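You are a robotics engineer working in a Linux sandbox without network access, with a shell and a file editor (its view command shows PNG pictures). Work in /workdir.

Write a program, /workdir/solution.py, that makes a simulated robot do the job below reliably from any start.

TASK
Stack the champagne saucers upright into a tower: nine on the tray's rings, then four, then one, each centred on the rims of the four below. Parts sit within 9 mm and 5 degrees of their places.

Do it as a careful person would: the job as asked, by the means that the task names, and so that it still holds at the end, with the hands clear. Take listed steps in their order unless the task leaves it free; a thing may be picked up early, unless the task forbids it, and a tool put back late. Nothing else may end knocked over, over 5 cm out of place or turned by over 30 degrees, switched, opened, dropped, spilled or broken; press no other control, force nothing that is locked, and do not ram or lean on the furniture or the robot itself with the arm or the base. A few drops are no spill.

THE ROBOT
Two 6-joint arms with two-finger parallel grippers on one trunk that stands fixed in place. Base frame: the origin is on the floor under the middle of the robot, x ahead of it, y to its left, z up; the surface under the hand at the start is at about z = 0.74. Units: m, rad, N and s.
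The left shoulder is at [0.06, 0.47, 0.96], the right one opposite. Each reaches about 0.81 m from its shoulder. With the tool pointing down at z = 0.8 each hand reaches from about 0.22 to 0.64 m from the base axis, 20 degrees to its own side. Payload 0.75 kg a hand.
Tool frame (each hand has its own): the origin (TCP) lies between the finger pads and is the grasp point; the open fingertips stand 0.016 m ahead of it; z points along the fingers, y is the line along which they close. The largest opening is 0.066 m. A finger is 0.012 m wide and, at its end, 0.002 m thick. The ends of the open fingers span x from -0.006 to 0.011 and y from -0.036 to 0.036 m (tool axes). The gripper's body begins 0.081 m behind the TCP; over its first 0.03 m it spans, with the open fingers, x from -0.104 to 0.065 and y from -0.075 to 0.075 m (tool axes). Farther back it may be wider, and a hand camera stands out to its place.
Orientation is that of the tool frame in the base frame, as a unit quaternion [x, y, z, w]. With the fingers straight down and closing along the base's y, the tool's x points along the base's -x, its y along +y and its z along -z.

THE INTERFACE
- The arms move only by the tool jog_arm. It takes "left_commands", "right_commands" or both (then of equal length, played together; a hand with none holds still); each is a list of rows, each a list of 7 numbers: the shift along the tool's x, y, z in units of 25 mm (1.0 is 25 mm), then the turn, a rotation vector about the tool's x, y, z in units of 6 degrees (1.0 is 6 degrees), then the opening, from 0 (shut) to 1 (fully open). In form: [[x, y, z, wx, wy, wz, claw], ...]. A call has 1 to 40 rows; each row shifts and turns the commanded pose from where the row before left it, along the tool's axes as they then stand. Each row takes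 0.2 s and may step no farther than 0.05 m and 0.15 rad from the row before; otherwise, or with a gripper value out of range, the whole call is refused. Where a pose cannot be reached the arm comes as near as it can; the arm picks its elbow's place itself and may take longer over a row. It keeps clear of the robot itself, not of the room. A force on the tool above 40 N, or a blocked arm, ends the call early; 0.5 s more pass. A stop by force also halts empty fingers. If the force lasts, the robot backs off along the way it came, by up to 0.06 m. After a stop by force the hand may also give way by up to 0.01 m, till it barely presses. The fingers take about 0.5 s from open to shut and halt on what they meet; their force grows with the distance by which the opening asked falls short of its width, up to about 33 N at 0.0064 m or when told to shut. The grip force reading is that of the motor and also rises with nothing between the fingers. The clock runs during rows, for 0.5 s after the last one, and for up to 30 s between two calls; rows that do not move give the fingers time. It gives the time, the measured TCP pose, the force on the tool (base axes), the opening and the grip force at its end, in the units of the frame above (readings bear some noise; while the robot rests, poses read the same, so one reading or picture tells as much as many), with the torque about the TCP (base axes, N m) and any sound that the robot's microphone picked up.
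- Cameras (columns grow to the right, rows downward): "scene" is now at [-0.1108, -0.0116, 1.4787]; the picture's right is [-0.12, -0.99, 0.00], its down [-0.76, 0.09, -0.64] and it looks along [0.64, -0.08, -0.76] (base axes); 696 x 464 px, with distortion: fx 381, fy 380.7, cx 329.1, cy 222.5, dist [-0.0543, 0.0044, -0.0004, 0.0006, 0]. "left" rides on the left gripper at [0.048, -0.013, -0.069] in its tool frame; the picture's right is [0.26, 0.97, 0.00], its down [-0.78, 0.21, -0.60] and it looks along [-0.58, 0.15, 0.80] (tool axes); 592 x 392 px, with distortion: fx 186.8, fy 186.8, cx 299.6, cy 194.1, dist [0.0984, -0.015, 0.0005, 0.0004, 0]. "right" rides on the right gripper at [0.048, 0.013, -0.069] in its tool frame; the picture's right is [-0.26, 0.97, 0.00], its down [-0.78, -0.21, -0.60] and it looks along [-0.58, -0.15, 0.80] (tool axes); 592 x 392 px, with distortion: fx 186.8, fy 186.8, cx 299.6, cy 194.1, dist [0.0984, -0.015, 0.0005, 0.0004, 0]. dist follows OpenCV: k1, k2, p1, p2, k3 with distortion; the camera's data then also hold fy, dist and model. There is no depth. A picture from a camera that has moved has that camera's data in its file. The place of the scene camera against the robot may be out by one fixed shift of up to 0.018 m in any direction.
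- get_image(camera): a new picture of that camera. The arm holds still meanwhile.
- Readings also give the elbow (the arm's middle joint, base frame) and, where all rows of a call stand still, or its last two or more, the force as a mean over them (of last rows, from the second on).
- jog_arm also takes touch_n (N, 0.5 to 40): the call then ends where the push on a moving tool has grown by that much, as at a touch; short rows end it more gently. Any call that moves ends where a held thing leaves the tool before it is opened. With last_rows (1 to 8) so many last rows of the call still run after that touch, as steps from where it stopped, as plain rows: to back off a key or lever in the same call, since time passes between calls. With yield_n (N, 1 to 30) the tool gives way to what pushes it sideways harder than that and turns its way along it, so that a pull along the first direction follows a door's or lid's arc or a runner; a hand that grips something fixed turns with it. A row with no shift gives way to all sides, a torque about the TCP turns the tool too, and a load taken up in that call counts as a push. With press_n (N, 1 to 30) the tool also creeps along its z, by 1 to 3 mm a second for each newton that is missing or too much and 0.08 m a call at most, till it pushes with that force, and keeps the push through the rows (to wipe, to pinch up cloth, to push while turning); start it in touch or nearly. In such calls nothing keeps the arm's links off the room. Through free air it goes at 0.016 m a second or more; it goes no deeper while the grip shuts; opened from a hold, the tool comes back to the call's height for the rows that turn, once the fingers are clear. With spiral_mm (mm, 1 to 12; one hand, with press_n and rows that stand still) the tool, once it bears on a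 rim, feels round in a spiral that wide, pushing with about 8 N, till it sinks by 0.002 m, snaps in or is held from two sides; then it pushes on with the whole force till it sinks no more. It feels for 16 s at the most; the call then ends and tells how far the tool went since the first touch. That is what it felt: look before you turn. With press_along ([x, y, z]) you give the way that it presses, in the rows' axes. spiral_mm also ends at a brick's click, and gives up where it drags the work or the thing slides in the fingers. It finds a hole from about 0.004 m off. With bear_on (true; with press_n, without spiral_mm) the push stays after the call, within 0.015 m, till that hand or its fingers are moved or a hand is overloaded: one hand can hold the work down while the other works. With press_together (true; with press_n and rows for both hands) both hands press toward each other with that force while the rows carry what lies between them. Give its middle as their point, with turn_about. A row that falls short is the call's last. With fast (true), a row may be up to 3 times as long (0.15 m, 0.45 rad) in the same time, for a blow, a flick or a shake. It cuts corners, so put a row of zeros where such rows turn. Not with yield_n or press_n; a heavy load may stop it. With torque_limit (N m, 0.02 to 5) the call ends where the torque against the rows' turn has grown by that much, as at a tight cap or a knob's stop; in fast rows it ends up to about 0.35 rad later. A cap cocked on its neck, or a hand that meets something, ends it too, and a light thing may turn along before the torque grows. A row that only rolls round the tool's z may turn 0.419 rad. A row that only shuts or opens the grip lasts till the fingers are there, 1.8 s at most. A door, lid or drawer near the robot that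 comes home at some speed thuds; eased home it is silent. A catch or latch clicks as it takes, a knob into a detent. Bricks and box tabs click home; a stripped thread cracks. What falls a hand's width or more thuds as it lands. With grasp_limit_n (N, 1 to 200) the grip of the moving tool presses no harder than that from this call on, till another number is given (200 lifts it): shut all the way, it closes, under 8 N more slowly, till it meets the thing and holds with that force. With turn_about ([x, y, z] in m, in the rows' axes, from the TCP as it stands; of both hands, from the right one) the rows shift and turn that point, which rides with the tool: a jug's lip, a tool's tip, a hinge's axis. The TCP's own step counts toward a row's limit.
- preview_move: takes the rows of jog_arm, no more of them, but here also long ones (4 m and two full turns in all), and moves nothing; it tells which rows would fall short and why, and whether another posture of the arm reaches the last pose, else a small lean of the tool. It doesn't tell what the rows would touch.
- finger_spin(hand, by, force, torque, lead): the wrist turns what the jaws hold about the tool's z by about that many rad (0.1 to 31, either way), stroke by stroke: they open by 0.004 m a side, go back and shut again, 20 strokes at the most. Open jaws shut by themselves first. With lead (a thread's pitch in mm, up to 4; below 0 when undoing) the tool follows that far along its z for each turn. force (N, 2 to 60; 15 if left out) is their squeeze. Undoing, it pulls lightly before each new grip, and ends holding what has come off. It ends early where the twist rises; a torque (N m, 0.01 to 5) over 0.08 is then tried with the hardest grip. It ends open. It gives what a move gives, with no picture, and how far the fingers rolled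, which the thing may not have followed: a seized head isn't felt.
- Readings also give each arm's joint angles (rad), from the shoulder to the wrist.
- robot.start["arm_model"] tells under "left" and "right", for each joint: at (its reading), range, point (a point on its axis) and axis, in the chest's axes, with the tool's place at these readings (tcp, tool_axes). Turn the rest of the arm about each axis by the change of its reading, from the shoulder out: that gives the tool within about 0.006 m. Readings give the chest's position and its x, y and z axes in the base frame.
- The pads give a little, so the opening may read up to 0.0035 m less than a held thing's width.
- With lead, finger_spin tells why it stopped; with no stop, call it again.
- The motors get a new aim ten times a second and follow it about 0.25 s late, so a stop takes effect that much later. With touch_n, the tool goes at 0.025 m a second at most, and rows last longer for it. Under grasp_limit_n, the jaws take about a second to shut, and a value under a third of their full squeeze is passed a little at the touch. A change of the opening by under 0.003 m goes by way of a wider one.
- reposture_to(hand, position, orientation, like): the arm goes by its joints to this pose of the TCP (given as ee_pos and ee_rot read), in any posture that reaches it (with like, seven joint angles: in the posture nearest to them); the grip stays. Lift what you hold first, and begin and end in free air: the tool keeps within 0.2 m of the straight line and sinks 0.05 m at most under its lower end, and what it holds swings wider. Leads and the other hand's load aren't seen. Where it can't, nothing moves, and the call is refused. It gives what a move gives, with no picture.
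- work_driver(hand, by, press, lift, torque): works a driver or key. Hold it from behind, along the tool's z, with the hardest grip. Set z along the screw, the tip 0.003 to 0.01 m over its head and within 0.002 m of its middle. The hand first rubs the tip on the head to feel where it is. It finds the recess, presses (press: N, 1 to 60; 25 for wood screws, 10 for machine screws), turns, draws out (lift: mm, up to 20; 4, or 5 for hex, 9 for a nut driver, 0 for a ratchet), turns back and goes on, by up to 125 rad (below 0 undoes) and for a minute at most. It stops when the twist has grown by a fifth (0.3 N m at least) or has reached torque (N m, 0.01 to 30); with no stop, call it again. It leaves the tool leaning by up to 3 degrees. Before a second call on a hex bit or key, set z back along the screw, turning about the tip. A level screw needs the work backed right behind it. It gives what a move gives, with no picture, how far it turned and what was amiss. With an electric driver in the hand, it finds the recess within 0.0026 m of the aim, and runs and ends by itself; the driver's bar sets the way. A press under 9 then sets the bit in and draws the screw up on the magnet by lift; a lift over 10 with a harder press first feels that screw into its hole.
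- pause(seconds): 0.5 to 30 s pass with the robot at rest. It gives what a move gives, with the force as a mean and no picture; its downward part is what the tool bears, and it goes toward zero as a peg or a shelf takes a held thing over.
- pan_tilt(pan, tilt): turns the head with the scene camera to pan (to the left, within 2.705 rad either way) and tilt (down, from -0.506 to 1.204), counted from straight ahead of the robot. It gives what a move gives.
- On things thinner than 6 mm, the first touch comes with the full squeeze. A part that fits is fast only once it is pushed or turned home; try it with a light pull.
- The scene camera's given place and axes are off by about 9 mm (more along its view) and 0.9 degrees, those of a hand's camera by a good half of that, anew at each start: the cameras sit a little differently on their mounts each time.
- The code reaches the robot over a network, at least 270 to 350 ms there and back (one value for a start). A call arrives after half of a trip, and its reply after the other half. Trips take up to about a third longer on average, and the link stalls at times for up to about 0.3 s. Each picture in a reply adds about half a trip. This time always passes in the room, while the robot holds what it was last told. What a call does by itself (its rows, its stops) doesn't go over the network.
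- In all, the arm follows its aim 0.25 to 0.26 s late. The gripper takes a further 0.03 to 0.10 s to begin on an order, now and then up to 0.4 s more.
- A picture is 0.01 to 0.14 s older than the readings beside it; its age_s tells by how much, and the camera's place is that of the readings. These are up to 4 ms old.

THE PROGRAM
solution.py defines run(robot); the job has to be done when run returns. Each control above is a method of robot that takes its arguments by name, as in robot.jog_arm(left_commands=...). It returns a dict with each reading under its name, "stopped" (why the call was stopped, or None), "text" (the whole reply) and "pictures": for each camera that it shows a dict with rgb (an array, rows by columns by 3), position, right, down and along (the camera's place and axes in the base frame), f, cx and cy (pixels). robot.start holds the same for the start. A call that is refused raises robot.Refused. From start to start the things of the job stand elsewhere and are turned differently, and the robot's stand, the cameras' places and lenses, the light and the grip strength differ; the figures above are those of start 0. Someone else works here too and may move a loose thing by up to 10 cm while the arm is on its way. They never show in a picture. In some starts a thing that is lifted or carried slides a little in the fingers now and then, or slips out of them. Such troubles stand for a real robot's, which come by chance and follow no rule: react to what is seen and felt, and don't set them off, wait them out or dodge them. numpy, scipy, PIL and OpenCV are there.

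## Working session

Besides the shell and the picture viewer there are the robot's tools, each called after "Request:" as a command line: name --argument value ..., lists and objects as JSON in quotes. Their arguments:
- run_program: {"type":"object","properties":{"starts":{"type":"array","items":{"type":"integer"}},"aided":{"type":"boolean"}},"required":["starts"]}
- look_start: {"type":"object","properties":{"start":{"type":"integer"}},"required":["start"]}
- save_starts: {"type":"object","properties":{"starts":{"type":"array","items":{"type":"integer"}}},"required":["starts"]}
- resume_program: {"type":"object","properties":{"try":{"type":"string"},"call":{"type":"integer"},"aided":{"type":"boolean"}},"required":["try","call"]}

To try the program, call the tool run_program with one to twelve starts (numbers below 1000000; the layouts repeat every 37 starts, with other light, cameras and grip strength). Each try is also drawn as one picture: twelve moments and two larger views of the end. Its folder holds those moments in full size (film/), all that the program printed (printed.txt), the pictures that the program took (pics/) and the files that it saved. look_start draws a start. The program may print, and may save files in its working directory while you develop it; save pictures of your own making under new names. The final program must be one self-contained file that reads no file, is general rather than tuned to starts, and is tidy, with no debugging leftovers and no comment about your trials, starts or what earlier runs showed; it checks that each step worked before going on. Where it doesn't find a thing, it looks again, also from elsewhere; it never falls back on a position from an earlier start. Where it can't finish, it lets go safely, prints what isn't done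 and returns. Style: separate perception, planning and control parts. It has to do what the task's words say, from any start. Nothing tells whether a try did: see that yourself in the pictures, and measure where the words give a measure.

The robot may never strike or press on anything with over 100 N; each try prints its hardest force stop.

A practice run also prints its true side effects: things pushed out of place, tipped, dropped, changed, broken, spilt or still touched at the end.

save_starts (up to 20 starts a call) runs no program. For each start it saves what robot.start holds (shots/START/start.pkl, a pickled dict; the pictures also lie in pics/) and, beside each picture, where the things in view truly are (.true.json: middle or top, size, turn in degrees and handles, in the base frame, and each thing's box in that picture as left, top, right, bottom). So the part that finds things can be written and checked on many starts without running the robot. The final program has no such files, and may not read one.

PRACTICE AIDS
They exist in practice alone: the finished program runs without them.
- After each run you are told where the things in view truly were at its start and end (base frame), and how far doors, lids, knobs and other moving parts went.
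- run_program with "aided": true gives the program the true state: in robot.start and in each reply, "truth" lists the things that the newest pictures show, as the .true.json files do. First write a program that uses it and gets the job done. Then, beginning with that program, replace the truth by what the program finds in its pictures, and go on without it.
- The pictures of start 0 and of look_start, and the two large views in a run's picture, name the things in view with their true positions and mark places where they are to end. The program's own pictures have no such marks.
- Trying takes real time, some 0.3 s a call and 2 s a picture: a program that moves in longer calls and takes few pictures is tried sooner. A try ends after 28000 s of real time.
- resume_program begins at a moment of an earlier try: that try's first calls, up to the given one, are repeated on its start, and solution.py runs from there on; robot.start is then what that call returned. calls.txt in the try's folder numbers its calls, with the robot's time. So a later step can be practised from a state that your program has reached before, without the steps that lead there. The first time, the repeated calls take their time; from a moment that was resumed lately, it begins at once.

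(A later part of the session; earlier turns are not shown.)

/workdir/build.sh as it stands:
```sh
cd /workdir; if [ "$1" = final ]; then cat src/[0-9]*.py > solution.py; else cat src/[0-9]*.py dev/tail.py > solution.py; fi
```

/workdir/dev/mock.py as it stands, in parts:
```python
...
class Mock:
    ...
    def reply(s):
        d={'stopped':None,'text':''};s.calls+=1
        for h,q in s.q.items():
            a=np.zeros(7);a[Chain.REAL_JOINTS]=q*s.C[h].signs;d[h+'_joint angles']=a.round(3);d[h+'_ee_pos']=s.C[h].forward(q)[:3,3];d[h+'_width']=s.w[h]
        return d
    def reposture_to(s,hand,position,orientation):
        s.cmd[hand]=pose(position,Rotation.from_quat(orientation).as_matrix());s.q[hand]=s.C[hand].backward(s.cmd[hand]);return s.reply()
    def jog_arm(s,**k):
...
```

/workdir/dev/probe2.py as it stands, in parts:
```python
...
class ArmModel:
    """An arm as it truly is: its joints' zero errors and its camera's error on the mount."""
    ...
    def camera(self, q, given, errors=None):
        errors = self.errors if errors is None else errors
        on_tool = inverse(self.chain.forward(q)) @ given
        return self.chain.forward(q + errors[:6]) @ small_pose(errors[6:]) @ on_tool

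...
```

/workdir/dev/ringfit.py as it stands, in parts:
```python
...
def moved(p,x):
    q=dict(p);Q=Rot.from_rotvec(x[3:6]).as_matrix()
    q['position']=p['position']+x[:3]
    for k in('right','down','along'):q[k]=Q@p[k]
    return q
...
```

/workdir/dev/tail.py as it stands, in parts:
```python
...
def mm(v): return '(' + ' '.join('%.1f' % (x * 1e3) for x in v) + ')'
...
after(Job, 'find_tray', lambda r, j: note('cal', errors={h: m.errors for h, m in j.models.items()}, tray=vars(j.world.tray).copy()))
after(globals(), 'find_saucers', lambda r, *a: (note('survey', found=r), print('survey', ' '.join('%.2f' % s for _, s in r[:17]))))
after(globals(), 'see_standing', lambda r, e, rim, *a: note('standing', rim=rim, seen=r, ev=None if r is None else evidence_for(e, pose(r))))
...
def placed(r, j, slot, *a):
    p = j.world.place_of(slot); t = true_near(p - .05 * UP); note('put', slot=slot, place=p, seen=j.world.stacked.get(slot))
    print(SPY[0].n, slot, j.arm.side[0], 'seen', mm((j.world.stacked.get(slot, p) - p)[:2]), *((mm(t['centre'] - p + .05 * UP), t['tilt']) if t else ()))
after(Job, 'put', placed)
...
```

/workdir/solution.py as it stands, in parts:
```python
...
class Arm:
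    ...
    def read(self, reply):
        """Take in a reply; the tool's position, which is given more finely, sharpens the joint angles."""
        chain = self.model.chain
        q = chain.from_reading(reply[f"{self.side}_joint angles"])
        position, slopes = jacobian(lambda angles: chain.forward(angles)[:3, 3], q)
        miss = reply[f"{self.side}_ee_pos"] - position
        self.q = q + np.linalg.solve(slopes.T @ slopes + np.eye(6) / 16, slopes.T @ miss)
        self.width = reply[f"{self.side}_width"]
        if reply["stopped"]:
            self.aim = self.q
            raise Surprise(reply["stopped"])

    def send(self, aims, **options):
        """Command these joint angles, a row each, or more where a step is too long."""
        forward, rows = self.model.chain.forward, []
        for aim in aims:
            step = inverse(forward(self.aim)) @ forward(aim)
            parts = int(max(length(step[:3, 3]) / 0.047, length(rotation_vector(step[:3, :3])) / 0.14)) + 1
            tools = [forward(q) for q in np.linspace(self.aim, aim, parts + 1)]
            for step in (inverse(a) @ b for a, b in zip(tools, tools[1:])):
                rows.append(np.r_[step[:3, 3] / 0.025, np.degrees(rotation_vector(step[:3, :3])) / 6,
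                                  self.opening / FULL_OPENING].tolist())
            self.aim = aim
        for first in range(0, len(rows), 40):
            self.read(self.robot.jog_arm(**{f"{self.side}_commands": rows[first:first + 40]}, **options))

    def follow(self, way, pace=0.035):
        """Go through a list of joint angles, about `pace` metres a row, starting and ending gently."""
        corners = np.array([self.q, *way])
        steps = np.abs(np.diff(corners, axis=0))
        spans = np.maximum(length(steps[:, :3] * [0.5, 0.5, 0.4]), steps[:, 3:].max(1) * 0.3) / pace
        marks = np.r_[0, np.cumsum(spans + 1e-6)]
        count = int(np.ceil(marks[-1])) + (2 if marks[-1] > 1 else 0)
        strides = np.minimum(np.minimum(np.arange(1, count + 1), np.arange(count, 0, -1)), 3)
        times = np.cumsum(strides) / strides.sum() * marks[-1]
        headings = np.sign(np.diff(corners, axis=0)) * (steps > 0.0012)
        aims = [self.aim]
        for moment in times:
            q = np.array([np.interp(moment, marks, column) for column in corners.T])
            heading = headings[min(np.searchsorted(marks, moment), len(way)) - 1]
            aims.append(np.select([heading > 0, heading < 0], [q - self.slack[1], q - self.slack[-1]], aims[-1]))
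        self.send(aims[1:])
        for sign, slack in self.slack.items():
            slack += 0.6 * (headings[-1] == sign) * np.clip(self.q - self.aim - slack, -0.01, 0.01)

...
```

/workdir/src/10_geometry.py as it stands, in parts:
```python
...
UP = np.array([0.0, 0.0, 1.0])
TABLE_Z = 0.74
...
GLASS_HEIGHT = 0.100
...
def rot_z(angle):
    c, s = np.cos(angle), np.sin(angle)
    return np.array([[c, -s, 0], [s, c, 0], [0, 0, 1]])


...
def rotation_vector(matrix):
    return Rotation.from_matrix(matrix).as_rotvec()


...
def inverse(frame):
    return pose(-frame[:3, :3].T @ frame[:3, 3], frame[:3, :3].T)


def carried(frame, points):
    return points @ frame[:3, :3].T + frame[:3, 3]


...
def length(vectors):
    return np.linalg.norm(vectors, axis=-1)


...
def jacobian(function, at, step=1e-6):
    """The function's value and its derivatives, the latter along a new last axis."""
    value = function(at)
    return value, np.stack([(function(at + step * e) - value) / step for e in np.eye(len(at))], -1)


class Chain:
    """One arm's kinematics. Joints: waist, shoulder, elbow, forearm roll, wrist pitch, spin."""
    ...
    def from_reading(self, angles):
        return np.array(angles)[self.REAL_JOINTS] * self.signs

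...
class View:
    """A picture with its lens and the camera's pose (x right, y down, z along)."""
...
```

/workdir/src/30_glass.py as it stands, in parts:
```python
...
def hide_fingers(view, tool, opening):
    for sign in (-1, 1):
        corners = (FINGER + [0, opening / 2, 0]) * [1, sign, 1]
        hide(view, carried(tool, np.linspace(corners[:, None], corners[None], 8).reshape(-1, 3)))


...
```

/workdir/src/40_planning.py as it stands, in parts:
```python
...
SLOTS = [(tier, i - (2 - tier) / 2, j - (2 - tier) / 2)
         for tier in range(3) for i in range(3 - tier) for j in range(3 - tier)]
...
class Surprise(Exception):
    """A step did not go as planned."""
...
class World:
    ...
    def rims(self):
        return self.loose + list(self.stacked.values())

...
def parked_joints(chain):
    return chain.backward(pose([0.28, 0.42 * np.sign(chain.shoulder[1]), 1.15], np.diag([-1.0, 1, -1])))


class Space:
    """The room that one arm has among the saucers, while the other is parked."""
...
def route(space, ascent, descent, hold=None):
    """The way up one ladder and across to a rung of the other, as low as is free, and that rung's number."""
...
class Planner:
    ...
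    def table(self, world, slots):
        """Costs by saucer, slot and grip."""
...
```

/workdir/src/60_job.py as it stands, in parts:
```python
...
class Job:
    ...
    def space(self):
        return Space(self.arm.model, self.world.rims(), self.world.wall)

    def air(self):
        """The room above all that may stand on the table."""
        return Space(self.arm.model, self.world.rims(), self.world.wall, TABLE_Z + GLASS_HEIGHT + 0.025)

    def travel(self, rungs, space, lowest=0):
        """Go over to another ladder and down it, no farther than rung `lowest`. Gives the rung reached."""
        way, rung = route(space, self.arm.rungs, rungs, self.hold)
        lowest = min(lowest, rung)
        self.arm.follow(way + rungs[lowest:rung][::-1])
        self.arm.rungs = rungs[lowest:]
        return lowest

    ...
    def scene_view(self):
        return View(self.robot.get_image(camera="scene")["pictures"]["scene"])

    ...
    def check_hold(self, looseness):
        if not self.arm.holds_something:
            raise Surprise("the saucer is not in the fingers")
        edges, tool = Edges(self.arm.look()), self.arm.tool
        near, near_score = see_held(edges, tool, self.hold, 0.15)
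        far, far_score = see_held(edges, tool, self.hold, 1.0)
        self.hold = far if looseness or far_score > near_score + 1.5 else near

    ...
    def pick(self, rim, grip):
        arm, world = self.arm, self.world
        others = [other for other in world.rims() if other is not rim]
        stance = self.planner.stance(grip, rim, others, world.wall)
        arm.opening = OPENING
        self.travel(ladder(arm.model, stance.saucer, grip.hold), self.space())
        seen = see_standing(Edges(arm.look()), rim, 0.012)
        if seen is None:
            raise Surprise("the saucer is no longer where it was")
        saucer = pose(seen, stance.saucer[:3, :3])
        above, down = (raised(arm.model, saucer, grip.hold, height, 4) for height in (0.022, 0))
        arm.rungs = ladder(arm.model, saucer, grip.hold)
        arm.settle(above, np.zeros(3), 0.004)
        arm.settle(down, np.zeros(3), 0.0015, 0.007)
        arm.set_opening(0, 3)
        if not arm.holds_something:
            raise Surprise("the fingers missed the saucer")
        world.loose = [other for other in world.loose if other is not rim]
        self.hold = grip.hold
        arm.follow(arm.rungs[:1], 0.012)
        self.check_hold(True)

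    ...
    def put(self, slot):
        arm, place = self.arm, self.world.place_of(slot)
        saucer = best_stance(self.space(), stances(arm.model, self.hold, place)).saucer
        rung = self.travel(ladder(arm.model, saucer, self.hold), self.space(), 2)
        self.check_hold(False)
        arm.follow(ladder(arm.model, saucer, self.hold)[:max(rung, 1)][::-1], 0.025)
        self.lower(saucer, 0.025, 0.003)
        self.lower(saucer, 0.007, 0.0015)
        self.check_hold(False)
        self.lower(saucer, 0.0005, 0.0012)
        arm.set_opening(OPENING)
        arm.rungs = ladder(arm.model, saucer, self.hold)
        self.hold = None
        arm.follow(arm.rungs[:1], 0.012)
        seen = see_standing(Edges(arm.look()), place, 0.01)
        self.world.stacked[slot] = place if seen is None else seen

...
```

```bash
cd /workdir; cat > src/50_control.py <<'E'


# ======================================================================================
# Control: one arm with its gripper and camera
# ======================================================================================

FULL_OPENING = 0.066


class Slack:
    """How far waist, shoulder and elbow rest off their aim under friction and weight, for each way they moved."""

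    PER_METRE = {1: np.array([0, 0.025, 0.08]), -1: np.array([0, 0.088, 0.1])}

    def __init__(self, chain):
        self.chain = chain
        self.base = {1: np.array([-0.0036, 0.0015, -0.016]), -1: np.array([0.0044, 0.0168, -0.0093])}

    def expected(self, q, sign):
        hand, elbow = carried(self.chain.forward(q), -0.1 * UP), self.chain.elbow(q)
        upper, lower = np.array([elbow - self.chain.shoulder, hand - elbow]) @ rot_z(q[0])[:, 0]
        return self.base[sign] + self.PER_METRE[sign] * [0, upper, lower]

    def learn(self, q, headings, found):
        for sign, base in self.base.items():
            base += 0.4 * (headings == sign) * np.clip(found - self.expected(q, sign), -0.01, 0.01)


class Arm:
    """Moves an arm to joint angles, and keeps track of where it has got to."""

    def __init__(self, robot, side):
        self.robot, self.side = robot, side
        self.model = ArmModel(Chain(side, robot.start))
        self.slack = Slack(self.model.chain)
        self.opening = FULL_OPENING
        self.aim = parked_joints(self.model.chain)
        self.rungs = [self.aim]
        park = self.model.chain.forward(self.aim)
        self.read(robot.reposture_to(hand=side, position=park[:3, 3].tolist(),
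                                     orientation=Rotation.from_matrix(park[:3, :3]).as_quat().tolist()))

    @property
    def tool(self):
        return self.model.tool(self.q)

    @property
    def holds_something(self):
        return self.opening == 0 and 0.001 < self.width < 0.012

    def read(self, reply):
        """Take in a reply; the tool's position, which is given more finely, sharpens the joint angles."""
        chain = self.model.chain
        q = chain.from_reading(reply[f"{self.side}_joint angles"])
        position, slopes = jacobian(lambda angles: chain.forward(angles)[:3, 3], q)
        miss = reply[f"{self.side}_ee_pos"] - position
        self.q = q + np.linalg.solve(slopes.T @ slopes + np.eye(6) / 16, slopes.T @ miss)
        self.width = reply[f"{self.side}_width"]
        if reply["stopped"]:
            self.aim = self.q
            raise Surprise(reply["stopped"])

    def steering(self, shift=(0, 0, 0)):
        """Joint angles that put the tool where it is, plus a shift, with the wrist at its aim.

        The wrist's own small errors are not chased: the three big joints make up for them."""
        slopes = jacobian(lambda angles: self.model.tool(angles)[:3, 3], self.q)[1]
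        change = np.linalg.solve(slopes[:, :3], slopes[:, 3:] @ (self.q - self.aim)[3:] + shift)
        return np.r_[self.q[:3] + change, self.aim[3:]]

    def send(self, aims):
        """Command these joint angles, a row each, or more where a step is too long."""
        forward, rows = self.model.chain.forward, []
        for aim in aims:
            step = inverse(forward(self.aim)) @ forward(aim)
            parts = int(max(length(step[:3, 3]) / 0.047, length(rotation_vector(step[:3, :3])) / 0.14)) + 1
            tools = [forward(q) for q in np.linspace(self.aim, aim, parts + 1)]
            for step in (inverse(a) @ b for a, b in zip(tools, tools[1:])):
                rows.append(np.r_[step[:3, 3] / 0.025, np.degrees(rotation_vector(step[:3, :3])) / 6,
                                  self.opening / FULL_OPENING].tolist())
            self.aim = aim
        for first in range(0, len(rows), 40):
            self.read(self.robot.jog_arm(**{f"{self.side}_commands": rows[first:first + 40]}))

    def follow(self, way, pace=0.035):
        """Go through a list of joint angles, about `pace` metres a row, starting and ending gently."""
        corners = np.array([self.steering(), *way])
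        steps = np.diff(corners, axis=0)
        spans = np.maximum(length(steps[:, :3] * [0.5, 0.5, 0.4]), np.abs(steps[:, 3:]).max(1) * 0.3) / pace
        marks = np.r_[0, np.cumsum(spans + 1e-6)]
        count = int(np.ceil(marks[-1])) + (2 if marks[-1] > 1 else 0)
        strides = np.minimum(np.minimum(np.arange(1, count + 1), np.arange(count, 0, -1)), 3)
        headings = np.sign(steps[:, :3]) * (np.abs(steps[:, :3]) > 0.0015)
        aims, slack = [], (corners[0] - self.aim)[:3]
        for moment in np.cumsum(strides) / strides.sum() * marks[-1]:
            q = np.array([np.interp(moment, marks, column) for column in corners.T])
            heading = headings[min(np.searchsorted(marks, moment), len(way)) - 1]
            slack = np.select([heading > 0, heading < 0], [self.slack.expected(q, 1), self.slack.expected(q, -1)], slack)
            aims.append(q - np.r_[slack, 0, 0, 0])
        self.send(aims)
        self.slack.learn(self.q, headings[-1], (self.steering() - self.aim)[:3])

    def settle(self, q, point, tolerance, pace=0.01, tries=3):
        """Go to joint angles, and correct till a point on the tool is within the tolerance along x, y and z.

        Gives the way that is left."""
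        wanted = carried(self.model.tool(q), point)
        for _ in range(tries):
            self.follow([q], pace)
            miss = wanted - carried(self.tool, point)
            if length(miss / tolerance) < 1:
                break
            q = self.steering(np.clip(miss, -0.008, 0.008))
        return miss

    def set_opening(self, opening, rows=2):
        self.opening = opening
        self.send([self.aim] * rows)

    def look(self):
        view = View(self.robot.get_image(camera=self.side)["pictures"][self.side])
        view.pose = self.model.camera(self.q, view.given)
        hide_fingers(view, self.tool, self.width)
        return view
E
python3 - <<'E'
import re
p='/workdir/src/60_job.py';s=open(p).read()
s=s.replace("""        arm.settle(above, np.zeros(3), 0.004)
        arm.settle(down, np.zeros(3), 0.0015, 0.007)""","""        arm.settle(above, np.zeros(3), [0.004, 0.004, 0.008], 0.02)
        arm.settle(down, np.zeros(3), [0.002, 0.002, 0.002], 0.007)""")
s=s.replace("""        self.lower(saucer, 0.025, 0.003)
        self.lower(saucer, 0.007, 0.0015)
        self.check_hold(False)
        self.lower(saucer, 0.0005, 0.0012)""","""        self.lower(saucer, 0.025, [0.003, 0.003, 0.008])
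        self.lower(saucer, 0.008, [0.002, 0.002, 0.005])
        self.check_hold(False)
        self.lower(saucer, 0.0035, [0.0014, 0.0014, 0.003])
        self.lower(saucer, 0.0, [0.003, 0.003, 0.0015])""")
s=s.replace("""    def air(self):
        \"\"\"The room above all that may stand on the table.\"\"\"
        return Space(self.arm.model, self.world.rims(), self.world.wall, TABLE_Z + GLASS_HEIGHT + 0.025)
""","""    def air(self, spare=0.025):
        \"\"\"The room above all that may stand on the table.\"\"\"
        return Space(self.arm.model, self.world.rims(), self.world.wall, TABLE_Z + GLASS_HEIGHT + spare)
""")
s=s.replace("""        way, rung = route(space, self.arm.rungs, rungs, self.hold)
""","""        try:
            way, rung = route(self.air(0) if space.floor < 0.8 else space, self.arm.rungs, rungs, self.hold)
        except Surprise:
            print("low route")
            way, rung = route(space, self.arm.rungs, rungs, self.hold)
""")
open(p,'w').write(s)
E
(timeout 500 python3 dev/mock.py 0 1 2 3 4 5 6 7 > tmp/m1.txt 2>&1 &  timeout 500 python3 dev/mock.py 8 9 10 11 12 13 14 15 > tmp/m2.txt 2>&1; wait); cat tmp/m1.txt tmp/m2.txt
```

```text
0 stacked 14 err 0.9 calls 214 rows 1657 pics 88 worst (np.float64(0.018), 121, 'settle') maxx 0.705 wall 0.731 15
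1 stacked 14 err 0.8 calls 215 rows 1615 pics 88 worst (np.float64(0.0118), 80, 'settle') maxx 0.659 wall 0.684 16
2 stacked 14 err 0.9 calls 211 rows 1573 pics 88 worst (np.float64(0.0163), 76, 'settle') maxx 0.652 wall 0.685 17
3 stacked 14 err 0.9 calls 216 rows 1604 pics 88 worst (np.float64(0.0135), 48, 'put') maxx 0.672 wall 0.702 16
4 stacked 14 err 1.0 calls 212 rows 1523 pics 88 worst (np.float64(0.0118), 23, 'settle') maxx 0.701 wall 0.739 12
5 stacked 14 err 0.9 calls 217 rows 1645 pics 88 worst (np.float64(0.0142), 80, 'settle') maxx 0.704 wall 0.730 15
6 stacked 14 err 0.8 calls 212 rows 1644 pics 88 worst (np.float64(0.0115), 49, 'settle') maxx 0.679 wall 0.707 15
7 stacked 14 err 1.0 calls 208 rows 1611 pics 88 worst (np.float64(0.0145), 62, 'settle') maxx 0.655 wall 0.684 16
8 stacked 14 err 0.8 calls 213 rows 1557 pics 88 worst (np.float64(0.0156), 81, 'travel') maxx 0.666 wall 0.693 17
9 stacked 14 err 1.1 calls 213 rows 1578 pics 88 worst (np.float64(0.0151), 52, 'settle') maxx 0.710 wall 0.744 14
10 stacked 14 err 0.8 calls 217 rows 1664 pics 88 worst (np.float64(0.0147), 52, 'settle') maxx 0.646 wall 0.685 14
11 stacked 14 err 1.0 calls 211 rows 1709 pics 88 worst (np.float64(0.0093), 39, 'travel') maxx 0.602 wall 0.638 20
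12 stacked 14 err 0.8 calls 218 rows 1708 pics 88 worst (np.float64(0.0121), 123, 'settle') maxx 0.657 wall 0.690 18
13 stacked 14 err 1.2 calls 215 rows 1694 pics 88 worst (np.float64(0.0126), 91, 'settle') maxx 0.664 wall 0.692 17
14 stacked 14 err 1.0 calls 211 rows 1693 pics 88 worst (np.float64(0.0129), 144, 'settle') maxx 0.656 wall 0.688 18
15 stacked 14 err 0.9 calls 210 rows 1518 pics 88 worst (np.float64(0.0147), 77, 'settle') maxx 0.655 wall 0.683 16
```

```bash
cd /workdir; df -h /workdir | tail -1; du -sh runs; python3 - <<'E'
p='/workdir/dev/tail.py';s=open(p).read()
s=s.replace("""print('survey', ' '.join('%.2f' % s for _, s in r[:17]))""","""print('survey', SPY[0].n, ' '.join('%.0f' % (100*s) for _, s in r[max(0,len(SLOTS)-len(a[2])-2):len(SLOTS)-len(a[2])+1]))""")
s=s.replace("""    print(SPY[0].n, slot, j.arm.side[0], 'seen', mm((j.world.stacked.get(slot, p) - p)[:2]), *((mm(t['centre'] - p + .05 * UP), t['tilt']) if t else ()))""",
"""    e = length((j.world.stacked.get(slot, p) - p)[:2]); print('%d:%.0f' % (SPY[0].n, e * 1e3) if e else '%d:?' % SPY[0].n, end=' ')""")
open(p,'w').write(s)
E
sh build.sh
```

```text
/dev/vda        252G  2.3G   79G   3% /
443M	runs
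```

Request:
run_program --starts '[2,3,4,5,6,7,8,9]' --aided true

```text
start 2: the program ran to its end; ended at 666 s after 315 calls; force stops 0; side effects: none; picture: runs/012_start2/film.png
truly, at the start (base frame, m): tower tray middle [0.408, 0.012, 0.747], turned -92.0 degrees; champagne saucer middle [0.292, 0.229, 0.79], turned -86.0 degrees; champagne saucer middle [0.4, 0.231, 0.79], turned -80.0 degrees; champagne saucer middle [0.515, 0.229, 0.79], turned -91.0 degrees; champagne saucer middle [0.64, 0.177, 0.79], turned 101.0 degrees; champagne saucer middle [0.293, 0.362, 0.79], turned -100.0 degrees; champagne saucer middle [0.44, 0.352, 0.79], turned -77.0 degrees; champagne saucer middle [0.58, 0.362, 0.79], turned -17.0 degrees; champagne saucer middle [0.271, -0.209, 0.79], turned -88.0 degrees; champagne saucer middle [0.386, -0.219, 0.79], turned -95.0 degrees; champagne saucer middle [0.532, -0.221, 0.79], turned -101.0 degrees; champagne saucer middle [0.623, -0.06, 0.79], turned -86.0 degrees; champagne saucer middle [0.274, -0.324, 0.79], turned -112.0 degrees; champagne saucer middle [0.468, -0.352, 0.79], turned 119.0 degrees; champagne saucer middle [0.606, -0.344, 0.79], turned -138.0 degrees; light switch rocker middle [0.684, -0.3, 1.193], turned to 7.0 degrees (shut -7.0, open 7.0)
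truly, at the end (base frame, m): tower tray middle [0.408, 0.012, 0.747], turned -92.0 degrees; champagne saucer middle [0.321, -0.073, 0.795], turned 174.0 degrees; champagne saucer middle [0.494, 0.01, 0.795], turned -128.0 degrees; champagne saucer middle [0.409, 0.012, 0.995], turned -131.0 degrees; champagne saucer middle [0.406, -0.074, 0.795], turned 87.0 degrees; champagne saucer middle [0.497, 0.096, 0.795], turned 139.0 degrees; champagne saucer middle [0.454, 0.055, 0.895], turned -142.0 degrees; champagne saucer middle [0.364, -0.029, 0.895], turned -83.0 degrees; champagne saucer middle [0.32, 0.014, 0.795], turned 21.0 degrees; champagne saucer middle [0.491, -0.076, 0.795], turned -54.0 degrees; champagne saucer middle [0.448, -0.032, 0.895], turned -70.0 degrees; champagne saucer middle [0.409, 0.098, 0.795], turned -90.0 degrees; champagne saucer middle [0.323, 0.102, 0.795], turned 29.0 degrees; champagne saucer middle [0.407, 0.011, 0.795], turned -171.0 degrees; champagne saucer middle [0.366, 0.057, 0.895], turned -110.0 degrees; light switch rocker middle [0.684, -0.3, 1.193], turned to 7.0 degrees (shut -7.0, open 7.0)
truly, parts that move: light switch rocker turns from -7 (shut) to 7 (open) degrees: 7 at the start, 7 to 7 on the way, 7 at the end
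survey 3 30 29 23
survey 41 33 30 23
59:1 78:2 98:2 116:1 135:1 153:1 171:1 190:1 210:4 230:2 249:1 268:2 Looking again: the saucer is no longer where it was
survey 277 38 32 14
296:1 314:2 real 1479 cpu 98 calls 315 sim 666

start 3: the program ran to its end; ended at 663 s after 312 calls; force stops 0; side effects: none; picture: runs/012_start3/film.png
truly, at the start (base frame, m): tower tray middle [0.447, -0.046, 0.747], turned -86.0 degrees; champagne saucer middle [0.272, 0.169, 0.79], turned -88.0 degrees; champagne saucer middle [0.401, 0.175, 0.79], turned -87.0 degrees; champagne saucer middle [0.533, 0.174, 0.79], turned -82.0 degrees; champagne saucer middle [0.656, 0.211, 0.79], turned -102.0 degrees; champagne saucer middle [0.322, 0.304, 0.79], turned -84.0 degrees; champagne saucer middle [0.446, 0.304, 0.79], turned -91.0 degrees; champagne saucer middle [0.552, 0.285, 0.79], turned -90.0 degrees; champagne saucer middle [0.278, -0.272, 0.79], turned -79.0 degrees; champagne saucer middle [0.394, -0.291, 0.79], turned -84.0 degrees; champagne saucer middle [0.521, -0.283, 0.79], turned -97.0 degrees; champagne saucer middle [0.626, -0.262, 0.79], turned -93.0 degrees; champagne saucer middle [0.308, -0.414, 0.79], turned -173.0 degrees; champagne saucer middle [0.429, -0.411, 0.79], turned -127.0 degrees; champagne saucer middle [0.622, -0.414, 0.79], turned -42.0 degrees; light switch rocker middle [0.684, -0.35, 1.193], turned to 7.0 degrees (shut -7.0, open 7.0)
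truly, at the end (base frame, m): tower tray middle [0.447, -0.046, 0.747], turned -86.0 degrees; champagne saucer middle [0.441, 0.038, 0.795], turned -134.0 degrees; champagne saucer middle [0.45, -0.048, 0.795], turned -132.0 degrees; champagne saucer middle [0.486, 0.0, 0.895], turned -118.0 degrees; champagne saucer middle [0.367, -0.14, 0.795], turned -124.0 degrees; champagne saucer middle [0.526, 0.046, 0.795], turned 170.0 degrees; champagne saucer middle [0.362, -0.054, 0.795], turned -169.0 degrees; champagne saucer middle [0.399, -0.008, 0.895], turned -136.0 degrees; champagne saucer middle [0.36, 0.037, 0.795], turned 36.0 degrees; champagne saucer middle [0.447, -0.045, 0.995], turned -52.0 degrees; champagne saucer middle [0.492, -0.086, 0.895], turned -77.0 degrees; champagne saucer middle [0.453, -0.132, 0.795], turned -56.0 degrees; champagne saucer middle [0.538, -0.127, 0.795], turned -18.0 degrees; champagne saucer middle [0.407, -0.092, 0.895], turned -22.0 degrees; light switch rocker middle [0.684, -0.35, 1.193], turned to 7.0 degrees (shut -7.0, open 7.0)
truly, parts that move: light switch rocker turns from -7 (shut) to 7 (open) degrees: 7 at the start, 7 to 7 on the way, 7 at the end
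survey 3 29 27 20
survey 40 31 31 19
59:2 77:1 96:2 117:2 136:1 154:2 176:6 195:2 217:3 235:1 254:0 272:1 292:2 311:1 real 1460 cpu 95 calls 312 sim 663

start 4: the program ran to its end; ended at 691 s after 322 calls; force stops 0; side effects: none; picture: runs/012_start4/film.png
truly, at the start (base frame, m): tower tray middle [0.47, -0.04, 0.747], turned -90.0 degrees; champagne saucer middle [0.338, 0.191, 0.79], turned -70.0 degrees; champagne saucer middle [0.447, 0.186, 0.79], turned -90.0 degrees; champagne saucer middle [0.569, 0.174, 0.79], turned -72.0 degrees; champagne saucer middle [0.69, 0.092, 0.79], turned 21.0 degrees; champagne saucer middle [0.347, 0.312, 0.79], turned 99.0 degrees; champagne saucer middle [0.477, 0.316, 0.79], turned -85.0 degrees; champagne saucer middle [0.613, 0.302, 0.79], turned -45.0 degrees; champagne saucer middle [0.334, -0.286, 0.79], turned 149.0 degrees; champagne saucer middle [0.46, -0.262, 0.79], turned -74.0 degrees; champagne saucer middle [0.682, -0.133, 0.79], turned 8.0 degrees; champagne saucer middle [0.597, -0.256, 0.79], turned 45.0 degrees; champagne saucer middle [0.367, -0.408, 0.79], turned -158.0 degrees; champagne saucer middle [0.535, -0.388, 0.79], turned -77.0 degrees; champagne saucer middle [0.677, -0.387, 0.79], turned -52.0 degrees
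truly, at the end (base frame, m): tower tray middle [0.47, -0.04, 0.747], turned -90.0 degrees; champagne saucer middle [0.382, 0.048, 0.795], turned -103.0 degrees; champagne saucer middle [0.384, -0.039, 0.795], turned -147.0 degrees; champagne saucer middle [0.426, 0.004, 0.895], turned -93.0 degrees; champagne saucer middle [0.384, -0.126, 0.795], turned 0.0 degrees; champagne saucer middle [0.47, -0.039, 0.795], turned -40.0 degrees; champagne saucer middle [0.558, 0.042, 0.795], turned -55.0 degrees; champagne saucer middle [0.513, 0.002, 0.895], turned -102.0 degrees; champagne saucer middle [0.557, -0.04, 0.795], turned -101.0 degrees; champagne saucer middle [0.427, -0.084, 0.895], turned -35.0 degrees; champagne saucer middle [0.47, 0.047, 0.795], turned 3.0 degrees; champagne saucer middle [0.47, -0.042, 0.995], turned 82.0 degrees; champagne saucer middle [0.556, -0.126, 0.795], turned -37.0 degrees; champagne saucer middle [0.513, -0.084, 0.895], turned -23.0 degrees; champagne saucer middle [0.471, -0.126, 0.795], turned -88.0 degrees
truly, parts that move: light switch rocker turns from -7 (shut) to 7 (open) degrees: 7 at the start, 7 to 7 on the way, 7 at the end
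survey 3 32 32 20
survey 41 33 32 20
60:1 82:0 102:4 121:1 139:3 161:1 180:2 200:4 218:2 240:1 259:1 280:1 300:1 321:1 real 1527 cpu 94 calls 322 sim 690

start 5: the program ran to its end; ended at 706 s after 319 calls; force stops 0; side effects: none; picture: runs/012_start5/film.png
truly, at the start (base frame, m): tower tray middle [0.434, -0.031, 0.747], turned -91.0 degrees; champagne saucer middle [0.325, 0.188, 0.79], turned -103.0 degrees; champagne saucer middle [0.441, 0.19, 0.79], turned -90.0 degrees; champagne saucer middle [0.609, 0.35, 0.79], turned 115.0 degrees; champagne saucer middle [0.683, -0.114, 0.79], turned -58.0 degrees; champagne saucer middle [0.374, 0.302, 0.79], turned -83.0 degrees; champagne saucer middle [0.55, 0.216, 0.79], turned -91.0 degrees; champagne saucer middle [0.68, 0.129, 0.79], turned 84.0 degrees; champagne saucer middle [0.334, -0.248, 0.79], turned -79.0 degrees; champagne saucer middle [0.448, -0.247, 0.79], turned -98.0 degrees; champagne saucer middle [0.561, -0.279, 0.79], turned -177.0 degrees; champagne saucer middle [0.677, -0.285, 0.79], turned 72.0 degrees; champagne saucer middle [0.365, -0.363, 0.79], turned 8.0 degrees; champagne saucer middle [0.472, -0.378, 0.79], turned -90.0 degrees; champagne saucer middle [0.602, -0.417, 0.79], turned -84.0 degrees; light switch rocker middle [0.734, -0.35, 1.193], turned to 7.0 degrees (shut -7.0, open 7.0)
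truly, at the end (base frame, m): tower tray middle [0.434, -0.031, 0.747], turned -91.0 degrees; champagne saucer middle [0.349, -0.028, 0.795], turned -153.0 degrees; champagne saucer middle [0.479, 0.012, 0.895], turned -128.0 degrees; champagne saucer middle [0.391, -0.073, 0.895], turned 57.0 degrees; champagne saucer middle [0.522, 0.054, 0.795], turned -50.0 degrees; champagne saucer middle [0.344, -0.116, 0.795], turned 138.0 degrees; champagne saucer middle [0.392, 0.013, 0.895], turned -130.0 degrees; champagne saucer middle [0.433, -0.119, 0.795], turned 64.0 degrees; champagne saucer middle [0.52, -0.033, 0.795], turned 29.0 degrees; champagne saucer middle [0.52, -0.121, 0.795], turned -53.0 degrees; champagne saucer middle [0.434, -0.034, 0.995], turned -132.0 degrees; champagne saucer middle [0.435, 0.055, 0.795], turned 101.0 degrees; champagne saucer middle [0.348, 0.056, 0.795], turned 156.0 degrees; champagne saucer middle [0.433, -0.032, 0.795], turned -10.0 degrees; champagne saucer middle [0.477, -0.076, 0.895], turned -28.0 degrees
truly, parts that move: light switch rocker turns from -7 (shut) to 7 (open) degrees: 7 at the start, 7 to 7 on the way, 7 at the end
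survey 3 31 29 19
survey 41 31 31 18
Looking again: the saucer is no longer where it was
survey 49 30 28 19
68:1 87:3 105:3 127:2 146:2 164:1 183:2 202:4 221:2 240:1 259:1 281:0 299:1 318:1 real 1521 cpu 101 calls 319 sim 706

start 6: the program ran to its end; ended at 677 s after 319 calls; force stops 0; side effects: none; picture: runs/012_start6/film.png
truly, at the start (base frame, m): tower tray middle [0.404, 0.044, 0.747], turned -91.0 degrees; champagne saucer middle [0.285, 0.282, 0.79], turned 104.0 degrees; champagne saucer middle [0.399, 0.274, 0.79], turned -104.0 degrees; champagne saucer middle [0.536, 0.282, 0.79], turned 107.0 degrees; champagne saucer middle [0.657, 0.291, 0.79], turned 168.0 degrees; champagne saucer middle [0.298, 0.401, 0.79], turned -69.0 degrees; champagne saucer middle [0.414, 0.391, 0.79], turned -94.0 degrees; champagne saucer middle [0.556, 0.419, 0.79], turned -93.0 degrees; champagne saucer middle [0.281, -0.194, 0.79], turned -2.0 degrees; champagne saucer middle [0.634, 0.059, 0.79], turned 18.0 degrees; champagne saucer middle [0.411, -0.175, 0.79], turned 168.0 degrees; champagne saucer middle [0.631, -0.098, 0.79], turned -25.0 degrees; champagne saucer middle [0.316, -0.292, 0.79], turned -2.0 degrees; champagne saucer middle [0.459, -0.32, 0.79], turned 59.0 degrees; champagne saucer middle [0.591, -0.246, 0.79], turned 80.0 degrees
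truly, at the end (base frame, m): tower tray middle [0.404, 0.044, 0.747], turned -91.0 degrees; champagne saucer middle [0.491, 0.129, 0.795], turned -5.0 degrees; champagne saucer middle [0.317, -0.043, 0.795], turned 127.0 degrees; champagne saucer middle [0.404, 0.04, 0.995], turned 59.0 degrees; champagne saucer middle [0.405, 0.13, 0.795], turned -145.0 degrees; champagne saucer middle [0.492, 0.043, 0.795], turned 95.0 degrees; champagne saucer middle [0.404, -0.046, 0.795], turned 116.0 degrees; champagne saucer middle [0.447, 0.085, 0.895], turned -151.0 degrees; champagne saucer middle [0.404, 0.045, 0.795], turned 88.0 degrees; champagne saucer middle [0.487, -0.042, 0.795], turned 39.0 degrees; champagne saucer middle [0.448, -0.001, 0.895], turned -165.0 degrees; champagne saucer middle [0.32, 0.132, 0.795], turned 3.0 degrees; champagne saucer middle [0.317, 0.046, 0.795], turned 118.0 degrees; champagne saucer middle [0.361, 0.089, 0.895], turned 148.0 degrees; champagne saucer middle [0.361, 0.0, 0.895], turned 116.0 degrees; light switch rocker middle [0.684, -0.25, 1.193], turned to 7.0 degrees (shut -7.0, open 7.0)
truly, parts that move: light switch rocker turns from -7 (shut) to 7 (open) degrees: 7 at the start, 7 to 7 on the way, 7 at the end
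survey 3 27 26 20
survey 40 33 30 19
Looking again: the saucer is no longer where it was
survey 48 29 28 19
70:2 89:1 107:1 128:5 146:2 165:3 185:2 203:1 224:3 242:1 261:1 281:2 299:0 318:1 real 1488 cpu 100 calls 319 sim 676

start 7: the program ran to its end; ended at 701 s after 322 calls; force stops 0; side effects: none; picture: runs/012_start7/film.png
truly, at the start (base frame, m): tower tray middle [0.4, 0.024, 0.747], turned -87.0 degrees; champagne saucer middle [0.283, 0.242, 0.79], turned -83.0 degrees; champagne saucer middle [0.427, 0.24, 0.79], turned -88.0 degrees; champagne saucer middle [0.63, 0.174, 0.79], turned 92.0 degrees; champagne saucer middle [0.638, 0.008, 0.79], turned -47.0 degrees; champagne saucer middle [0.313, 0.355, 0.79], turned 100.0 degrees; champagne saucer middle [0.417, 0.36, 0.79], turned -91.0 degrees; champagne saucer middle [0.594, 0.349, 0.79], turned -10.0 degrees; champagne saucer middle [0.282, -0.19, 0.79], turned -94.0 degrees; champagne saucer middle [0.405, -0.237, 0.79], turned 4.0 degrees; champagne saucer middle [0.528, -0.203, 0.79], turned -85.0 degrees; champagne saucer middle [0.636, -0.178, 0.79], turned 94.0 degrees; champagne saucer middle [0.288, -0.34, 0.79], turned 96.0 degrees; champagne saucer middle [0.454, -0.348, 0.79], turned -105.0 degrees; champagne saucer middle [0.62, -0.334, 0.79], turned 69.0 degrees; light switch rocker middle [0.684, -0.3, 1.193], turned to 7.0 degrees (shut -7.0, open 7.0)
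truly, at the end (base frame, m): tower tray middle [0.4, 0.024, 0.747], turned -87.0 degrees; champagne saucer middle [0.404, -0.062, 0.795], turned 167.0 degrees; champagne saucer middle [0.439, 0.068, 0.895], turned -135.0 degrees; champagne saucer middle [0.48, 0.115, 0.795], turned 94.0 degrees; champagne saucer middle [0.398, 0.111, 0.795], turned -72.0 degrees; champagne saucer middle [0.399, 0.023, 0.795], turned -23.0 degrees; champagne saucer middle [0.318, -0.067, 0.795], turned 127.0 degrees; champagne saucer middle [0.399, 0.022, 0.995], turned -41.0 degrees; champagne saucer middle [0.314, 0.021, 0.795], turned 2.0 degrees; champagne saucer middle [0.356, 0.065, 0.895], turned 67.0 degrees; champagne saucer middle [0.359, -0.021, 0.895], turned -45.0 degrees; champagne saucer middle [0.485, 0.028, 0.795], turned 112.0 degrees; champagne saucer middle [0.489, -0.059, 0.795], turned -151.0 degrees; champagne saucer middle [0.31, 0.104, 0.795], turned 0.0 degrees; champagne saucer middle [0.446, -0.017, 0.895], turned 79.0 degrees; light switch rocker middle [0.684, -0.3, 1.193], turned to 7.0 degrees (shut -7.0, open 7.0)
truly, parts that move: light switch rocker turns from -7 (shut) to 7 (open) degrees: 7 at the start, 7 to 7 on the way, 7 at the end
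survey 3 31 31 18
survey 41 32 32 16
Looking again: the saucer is no longer where it was
survey 49 32 31 17
68:1 86:2 106:1 124:2 142:1 163:3 183:2 204:2 225:0 243:1 265:2 284:1 302:1 321:2 real 1528 cpu 100 calls 322 sim 701

start 8: the program ran to its end; ended at 641 s after 301 calls; force stops 0; side effects: none; picture: runs/012_start8/film.png
truly, at the start (base frame, m): tower tray middle [0.396, -0.047, 0.747], turned -90.0 degrees; champagne saucer middle [0.273, 0.171, 0.79], turned -83.0 degrees; champagne saucer middle [0.395, 0.194, 0.79], turned -83.0 degrees; champagne saucer middle [0.529, 0.207, 0.79], turned -97.0 degrees; champagne saucer middle [0.624, -0.033, 0.79], turned 26.0 degrees; champagne saucer middle [0.28, 0.332, 0.79], turned 81.0 degrees; champagne saucer middle [0.505, 0.335, 0.79], turned 55.0 degrees; champagne saucer middle [0.645, 0.267, 0.79], turned -66.0 degrees; champagne saucer middle [0.295, -0.266, 0.79], turned -102.0 degrees; champagne saucer middle [0.398, -0.261, 0.79], turned -90.0 degrees; champagne saucer middle [0.504, -0.254, 0.79], turned -86.0 degrees; champagne saucer middle [0.628, -0.236, 0.79], turned -41.0 degrees; champagne saucer middle [0.322, -0.394, 0.79], turned -83.0 degrees; champagne saucer middle [0.445, -0.373, 0.79], turned -18.0 degrees; champagne saucer middle [0.595, -0.394, 0.79], turned -147.0 degrees; light switch rocker middle [0.684, -0.35, 1.193], turned to 7.0 degrees (shut -7.0, open 7.0)
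truly, at the end (base frame, m): tower tray middle [0.397, -0.047, 0.747], turned -90.0 degrees; champagne saucer middle [0.395, -0.047, 0.995], turned -128.0 degrees; champagne saucer middle [0.309, -0.047, 0.795], turned -141.0 degrees; champagne saucer middle [0.355, -0.003, 0.895], turned -131.0 degrees; champagne saucer middle [0.482, 0.04, 0.795], turned 10.0 degrees; champagne saucer middle [0.308, -0.134, 0.795], turned -78.0 degrees; champagne saucer middle [0.441, -0.003, 0.895], turned -10.0 degrees; champagne saucer middle [0.396, -0.048, 0.795], turned -90.0 degrees; champagne saucer middle [0.395, 0.04, 0.795], turned 11.0 degrees; champagne saucer middle [0.395, -0.134, 0.795], turned -66.0 degrees; champagne saucer middle [0.31, 0.039, 0.795], turned -35.0 degrees; champagne saucer middle [0.439, -0.09, 0.895], turned -37.0 degrees; champagne saucer middle [0.484, -0.048, 0.795], turned 51.0 degrees; champagne saucer middle [0.482, -0.133, 0.795], turned 50.0 degrees; champagne saucer middle [0.353, -0.09, 0.895], turned -108.0 degrees; light switch rocker middle [0.684, -0.35, 1.193], turned to 7.0 degrees (shut -7.0, open 7.0)
truly, parts that move: light switch rocker turns from -7 (shut) to 7 (open) degrees: 7 at the start, 7 to 7 on the way, 7 at the end
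survey 3 31 31 20
survey 40 34 31 18
58:1 76:2 94:1 114:1 132:2 151:2 170:3 188:2 207:1 225:1 244:1 262:1 281:1 300:1 real 1440 cpu 97 calls 301 sim 641

start 9: the program ran to its end; ended at 755 s after 359 calls; force stops 0; side effects: none; picture: runs/012_start9/film.png
truly, at the start (base frame, m): tower tray middle [0.452, -0.034, 0.747], turned -91.0 degrees; champagne saucer middle [0.331, 0.182, 0.79], turned -88.0 degrees; champagne saucer middle [0.455, 0.184, 0.79], turned -87.0 degrees; champagne saucer middle [0.557, 0.177, 0.79], turned -98.0 degrees; champagne saucer middle [0.669, 0.138, 0.79], turned -165.0 degrees; champagne saucer middle [0.342, 0.312, 0.79], turned -84.0 degrees; champagne saucer middle [0.458, 0.291, 0.79], turned 77.0 degrees; champagne saucer middle [0.631, 0.3, 0.79], turned -70.0 degrees; champagne saucer middle [0.413, -0.265, 0.79], turned -94.0 degrees; champagne saucer middle [0.669, -0.211, 0.79], turned -98.0 degrees; champagne saucer middle [0.546, -0.248, 0.79], turned 81.0 degrees; champagne saucer middle [0.699, -0.059, 0.79], turned 101.0 degrees; champagne saucer middle [0.375, -0.395, 0.79], turned -97.0 degrees; champagne saucer middle [0.553, -0.361, 0.79], turned 98.0 degrees; champagne saucer middle [0.672, -0.372, 0.79], turned -169.0 degrees
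truly, at the end (base frame, m): tower tray middle [0.452, -0.034, 0.747], turned -91.0 degrees; champagne saucer middle [0.455, 0.051, 0.795], turned 150.0 degrees; champagne saucer middle [0.366, -0.035, 0.795], turned -121.0 degrees; champagne saucer middle [0.497, 0.009, 0.895], turned -132.0 degrees; champagne saucer middle [0.363, -0.118, 0.795], turned 177.0 degrees; champagne saucer middle [0.454, -0.038, 0.795], turned 157.0 degrees; champagne saucer middle [0.54, 0.05, 0.795], turned -40.0 degrees; champagne saucer middle [0.41, 0.01, 0.895], turned -97.0 degrees; champagne saucer middle [0.54, -0.12, 0.795], turned 19.0 degrees; champagne saucer middle [0.408, -0.079, 0.895], turned -73.0 degrees; champagne saucer middle [0.452, -0.036, 0.995], turned 127.0 degrees; champagne saucer middle [0.374, 0.057, 0.795], turned -166.0 degrees; champagne saucer middle [0.544, -0.035, 0.795], turned 49.0 degrees; champagne saucer middle [0.453, -0.121, 0.795], turned 120.0 degrees; champagne saucer middle [0.494, -0.077, 0.895], turned -145.0 degrees
truly, parts that move: light switch rocker turns from -7 (shut) to 7 (open) degrees: 7 at the start, 7 to 7 on the way, 7 at the end
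survey 3 29 28 19
survey 40 29 28 19
low route
Looking again: no free way was found
survey 53 30 27 19
77:9 101:7 Looking again: the saucer is no longer where it was
survey 109 30 27 20
129:3 148:1 170:5 189:1 210:3 229:3 251:0 271:2 290:2 314:1 334:1 358:1 real 1629 cpu 104 calls 359 sim 755
```

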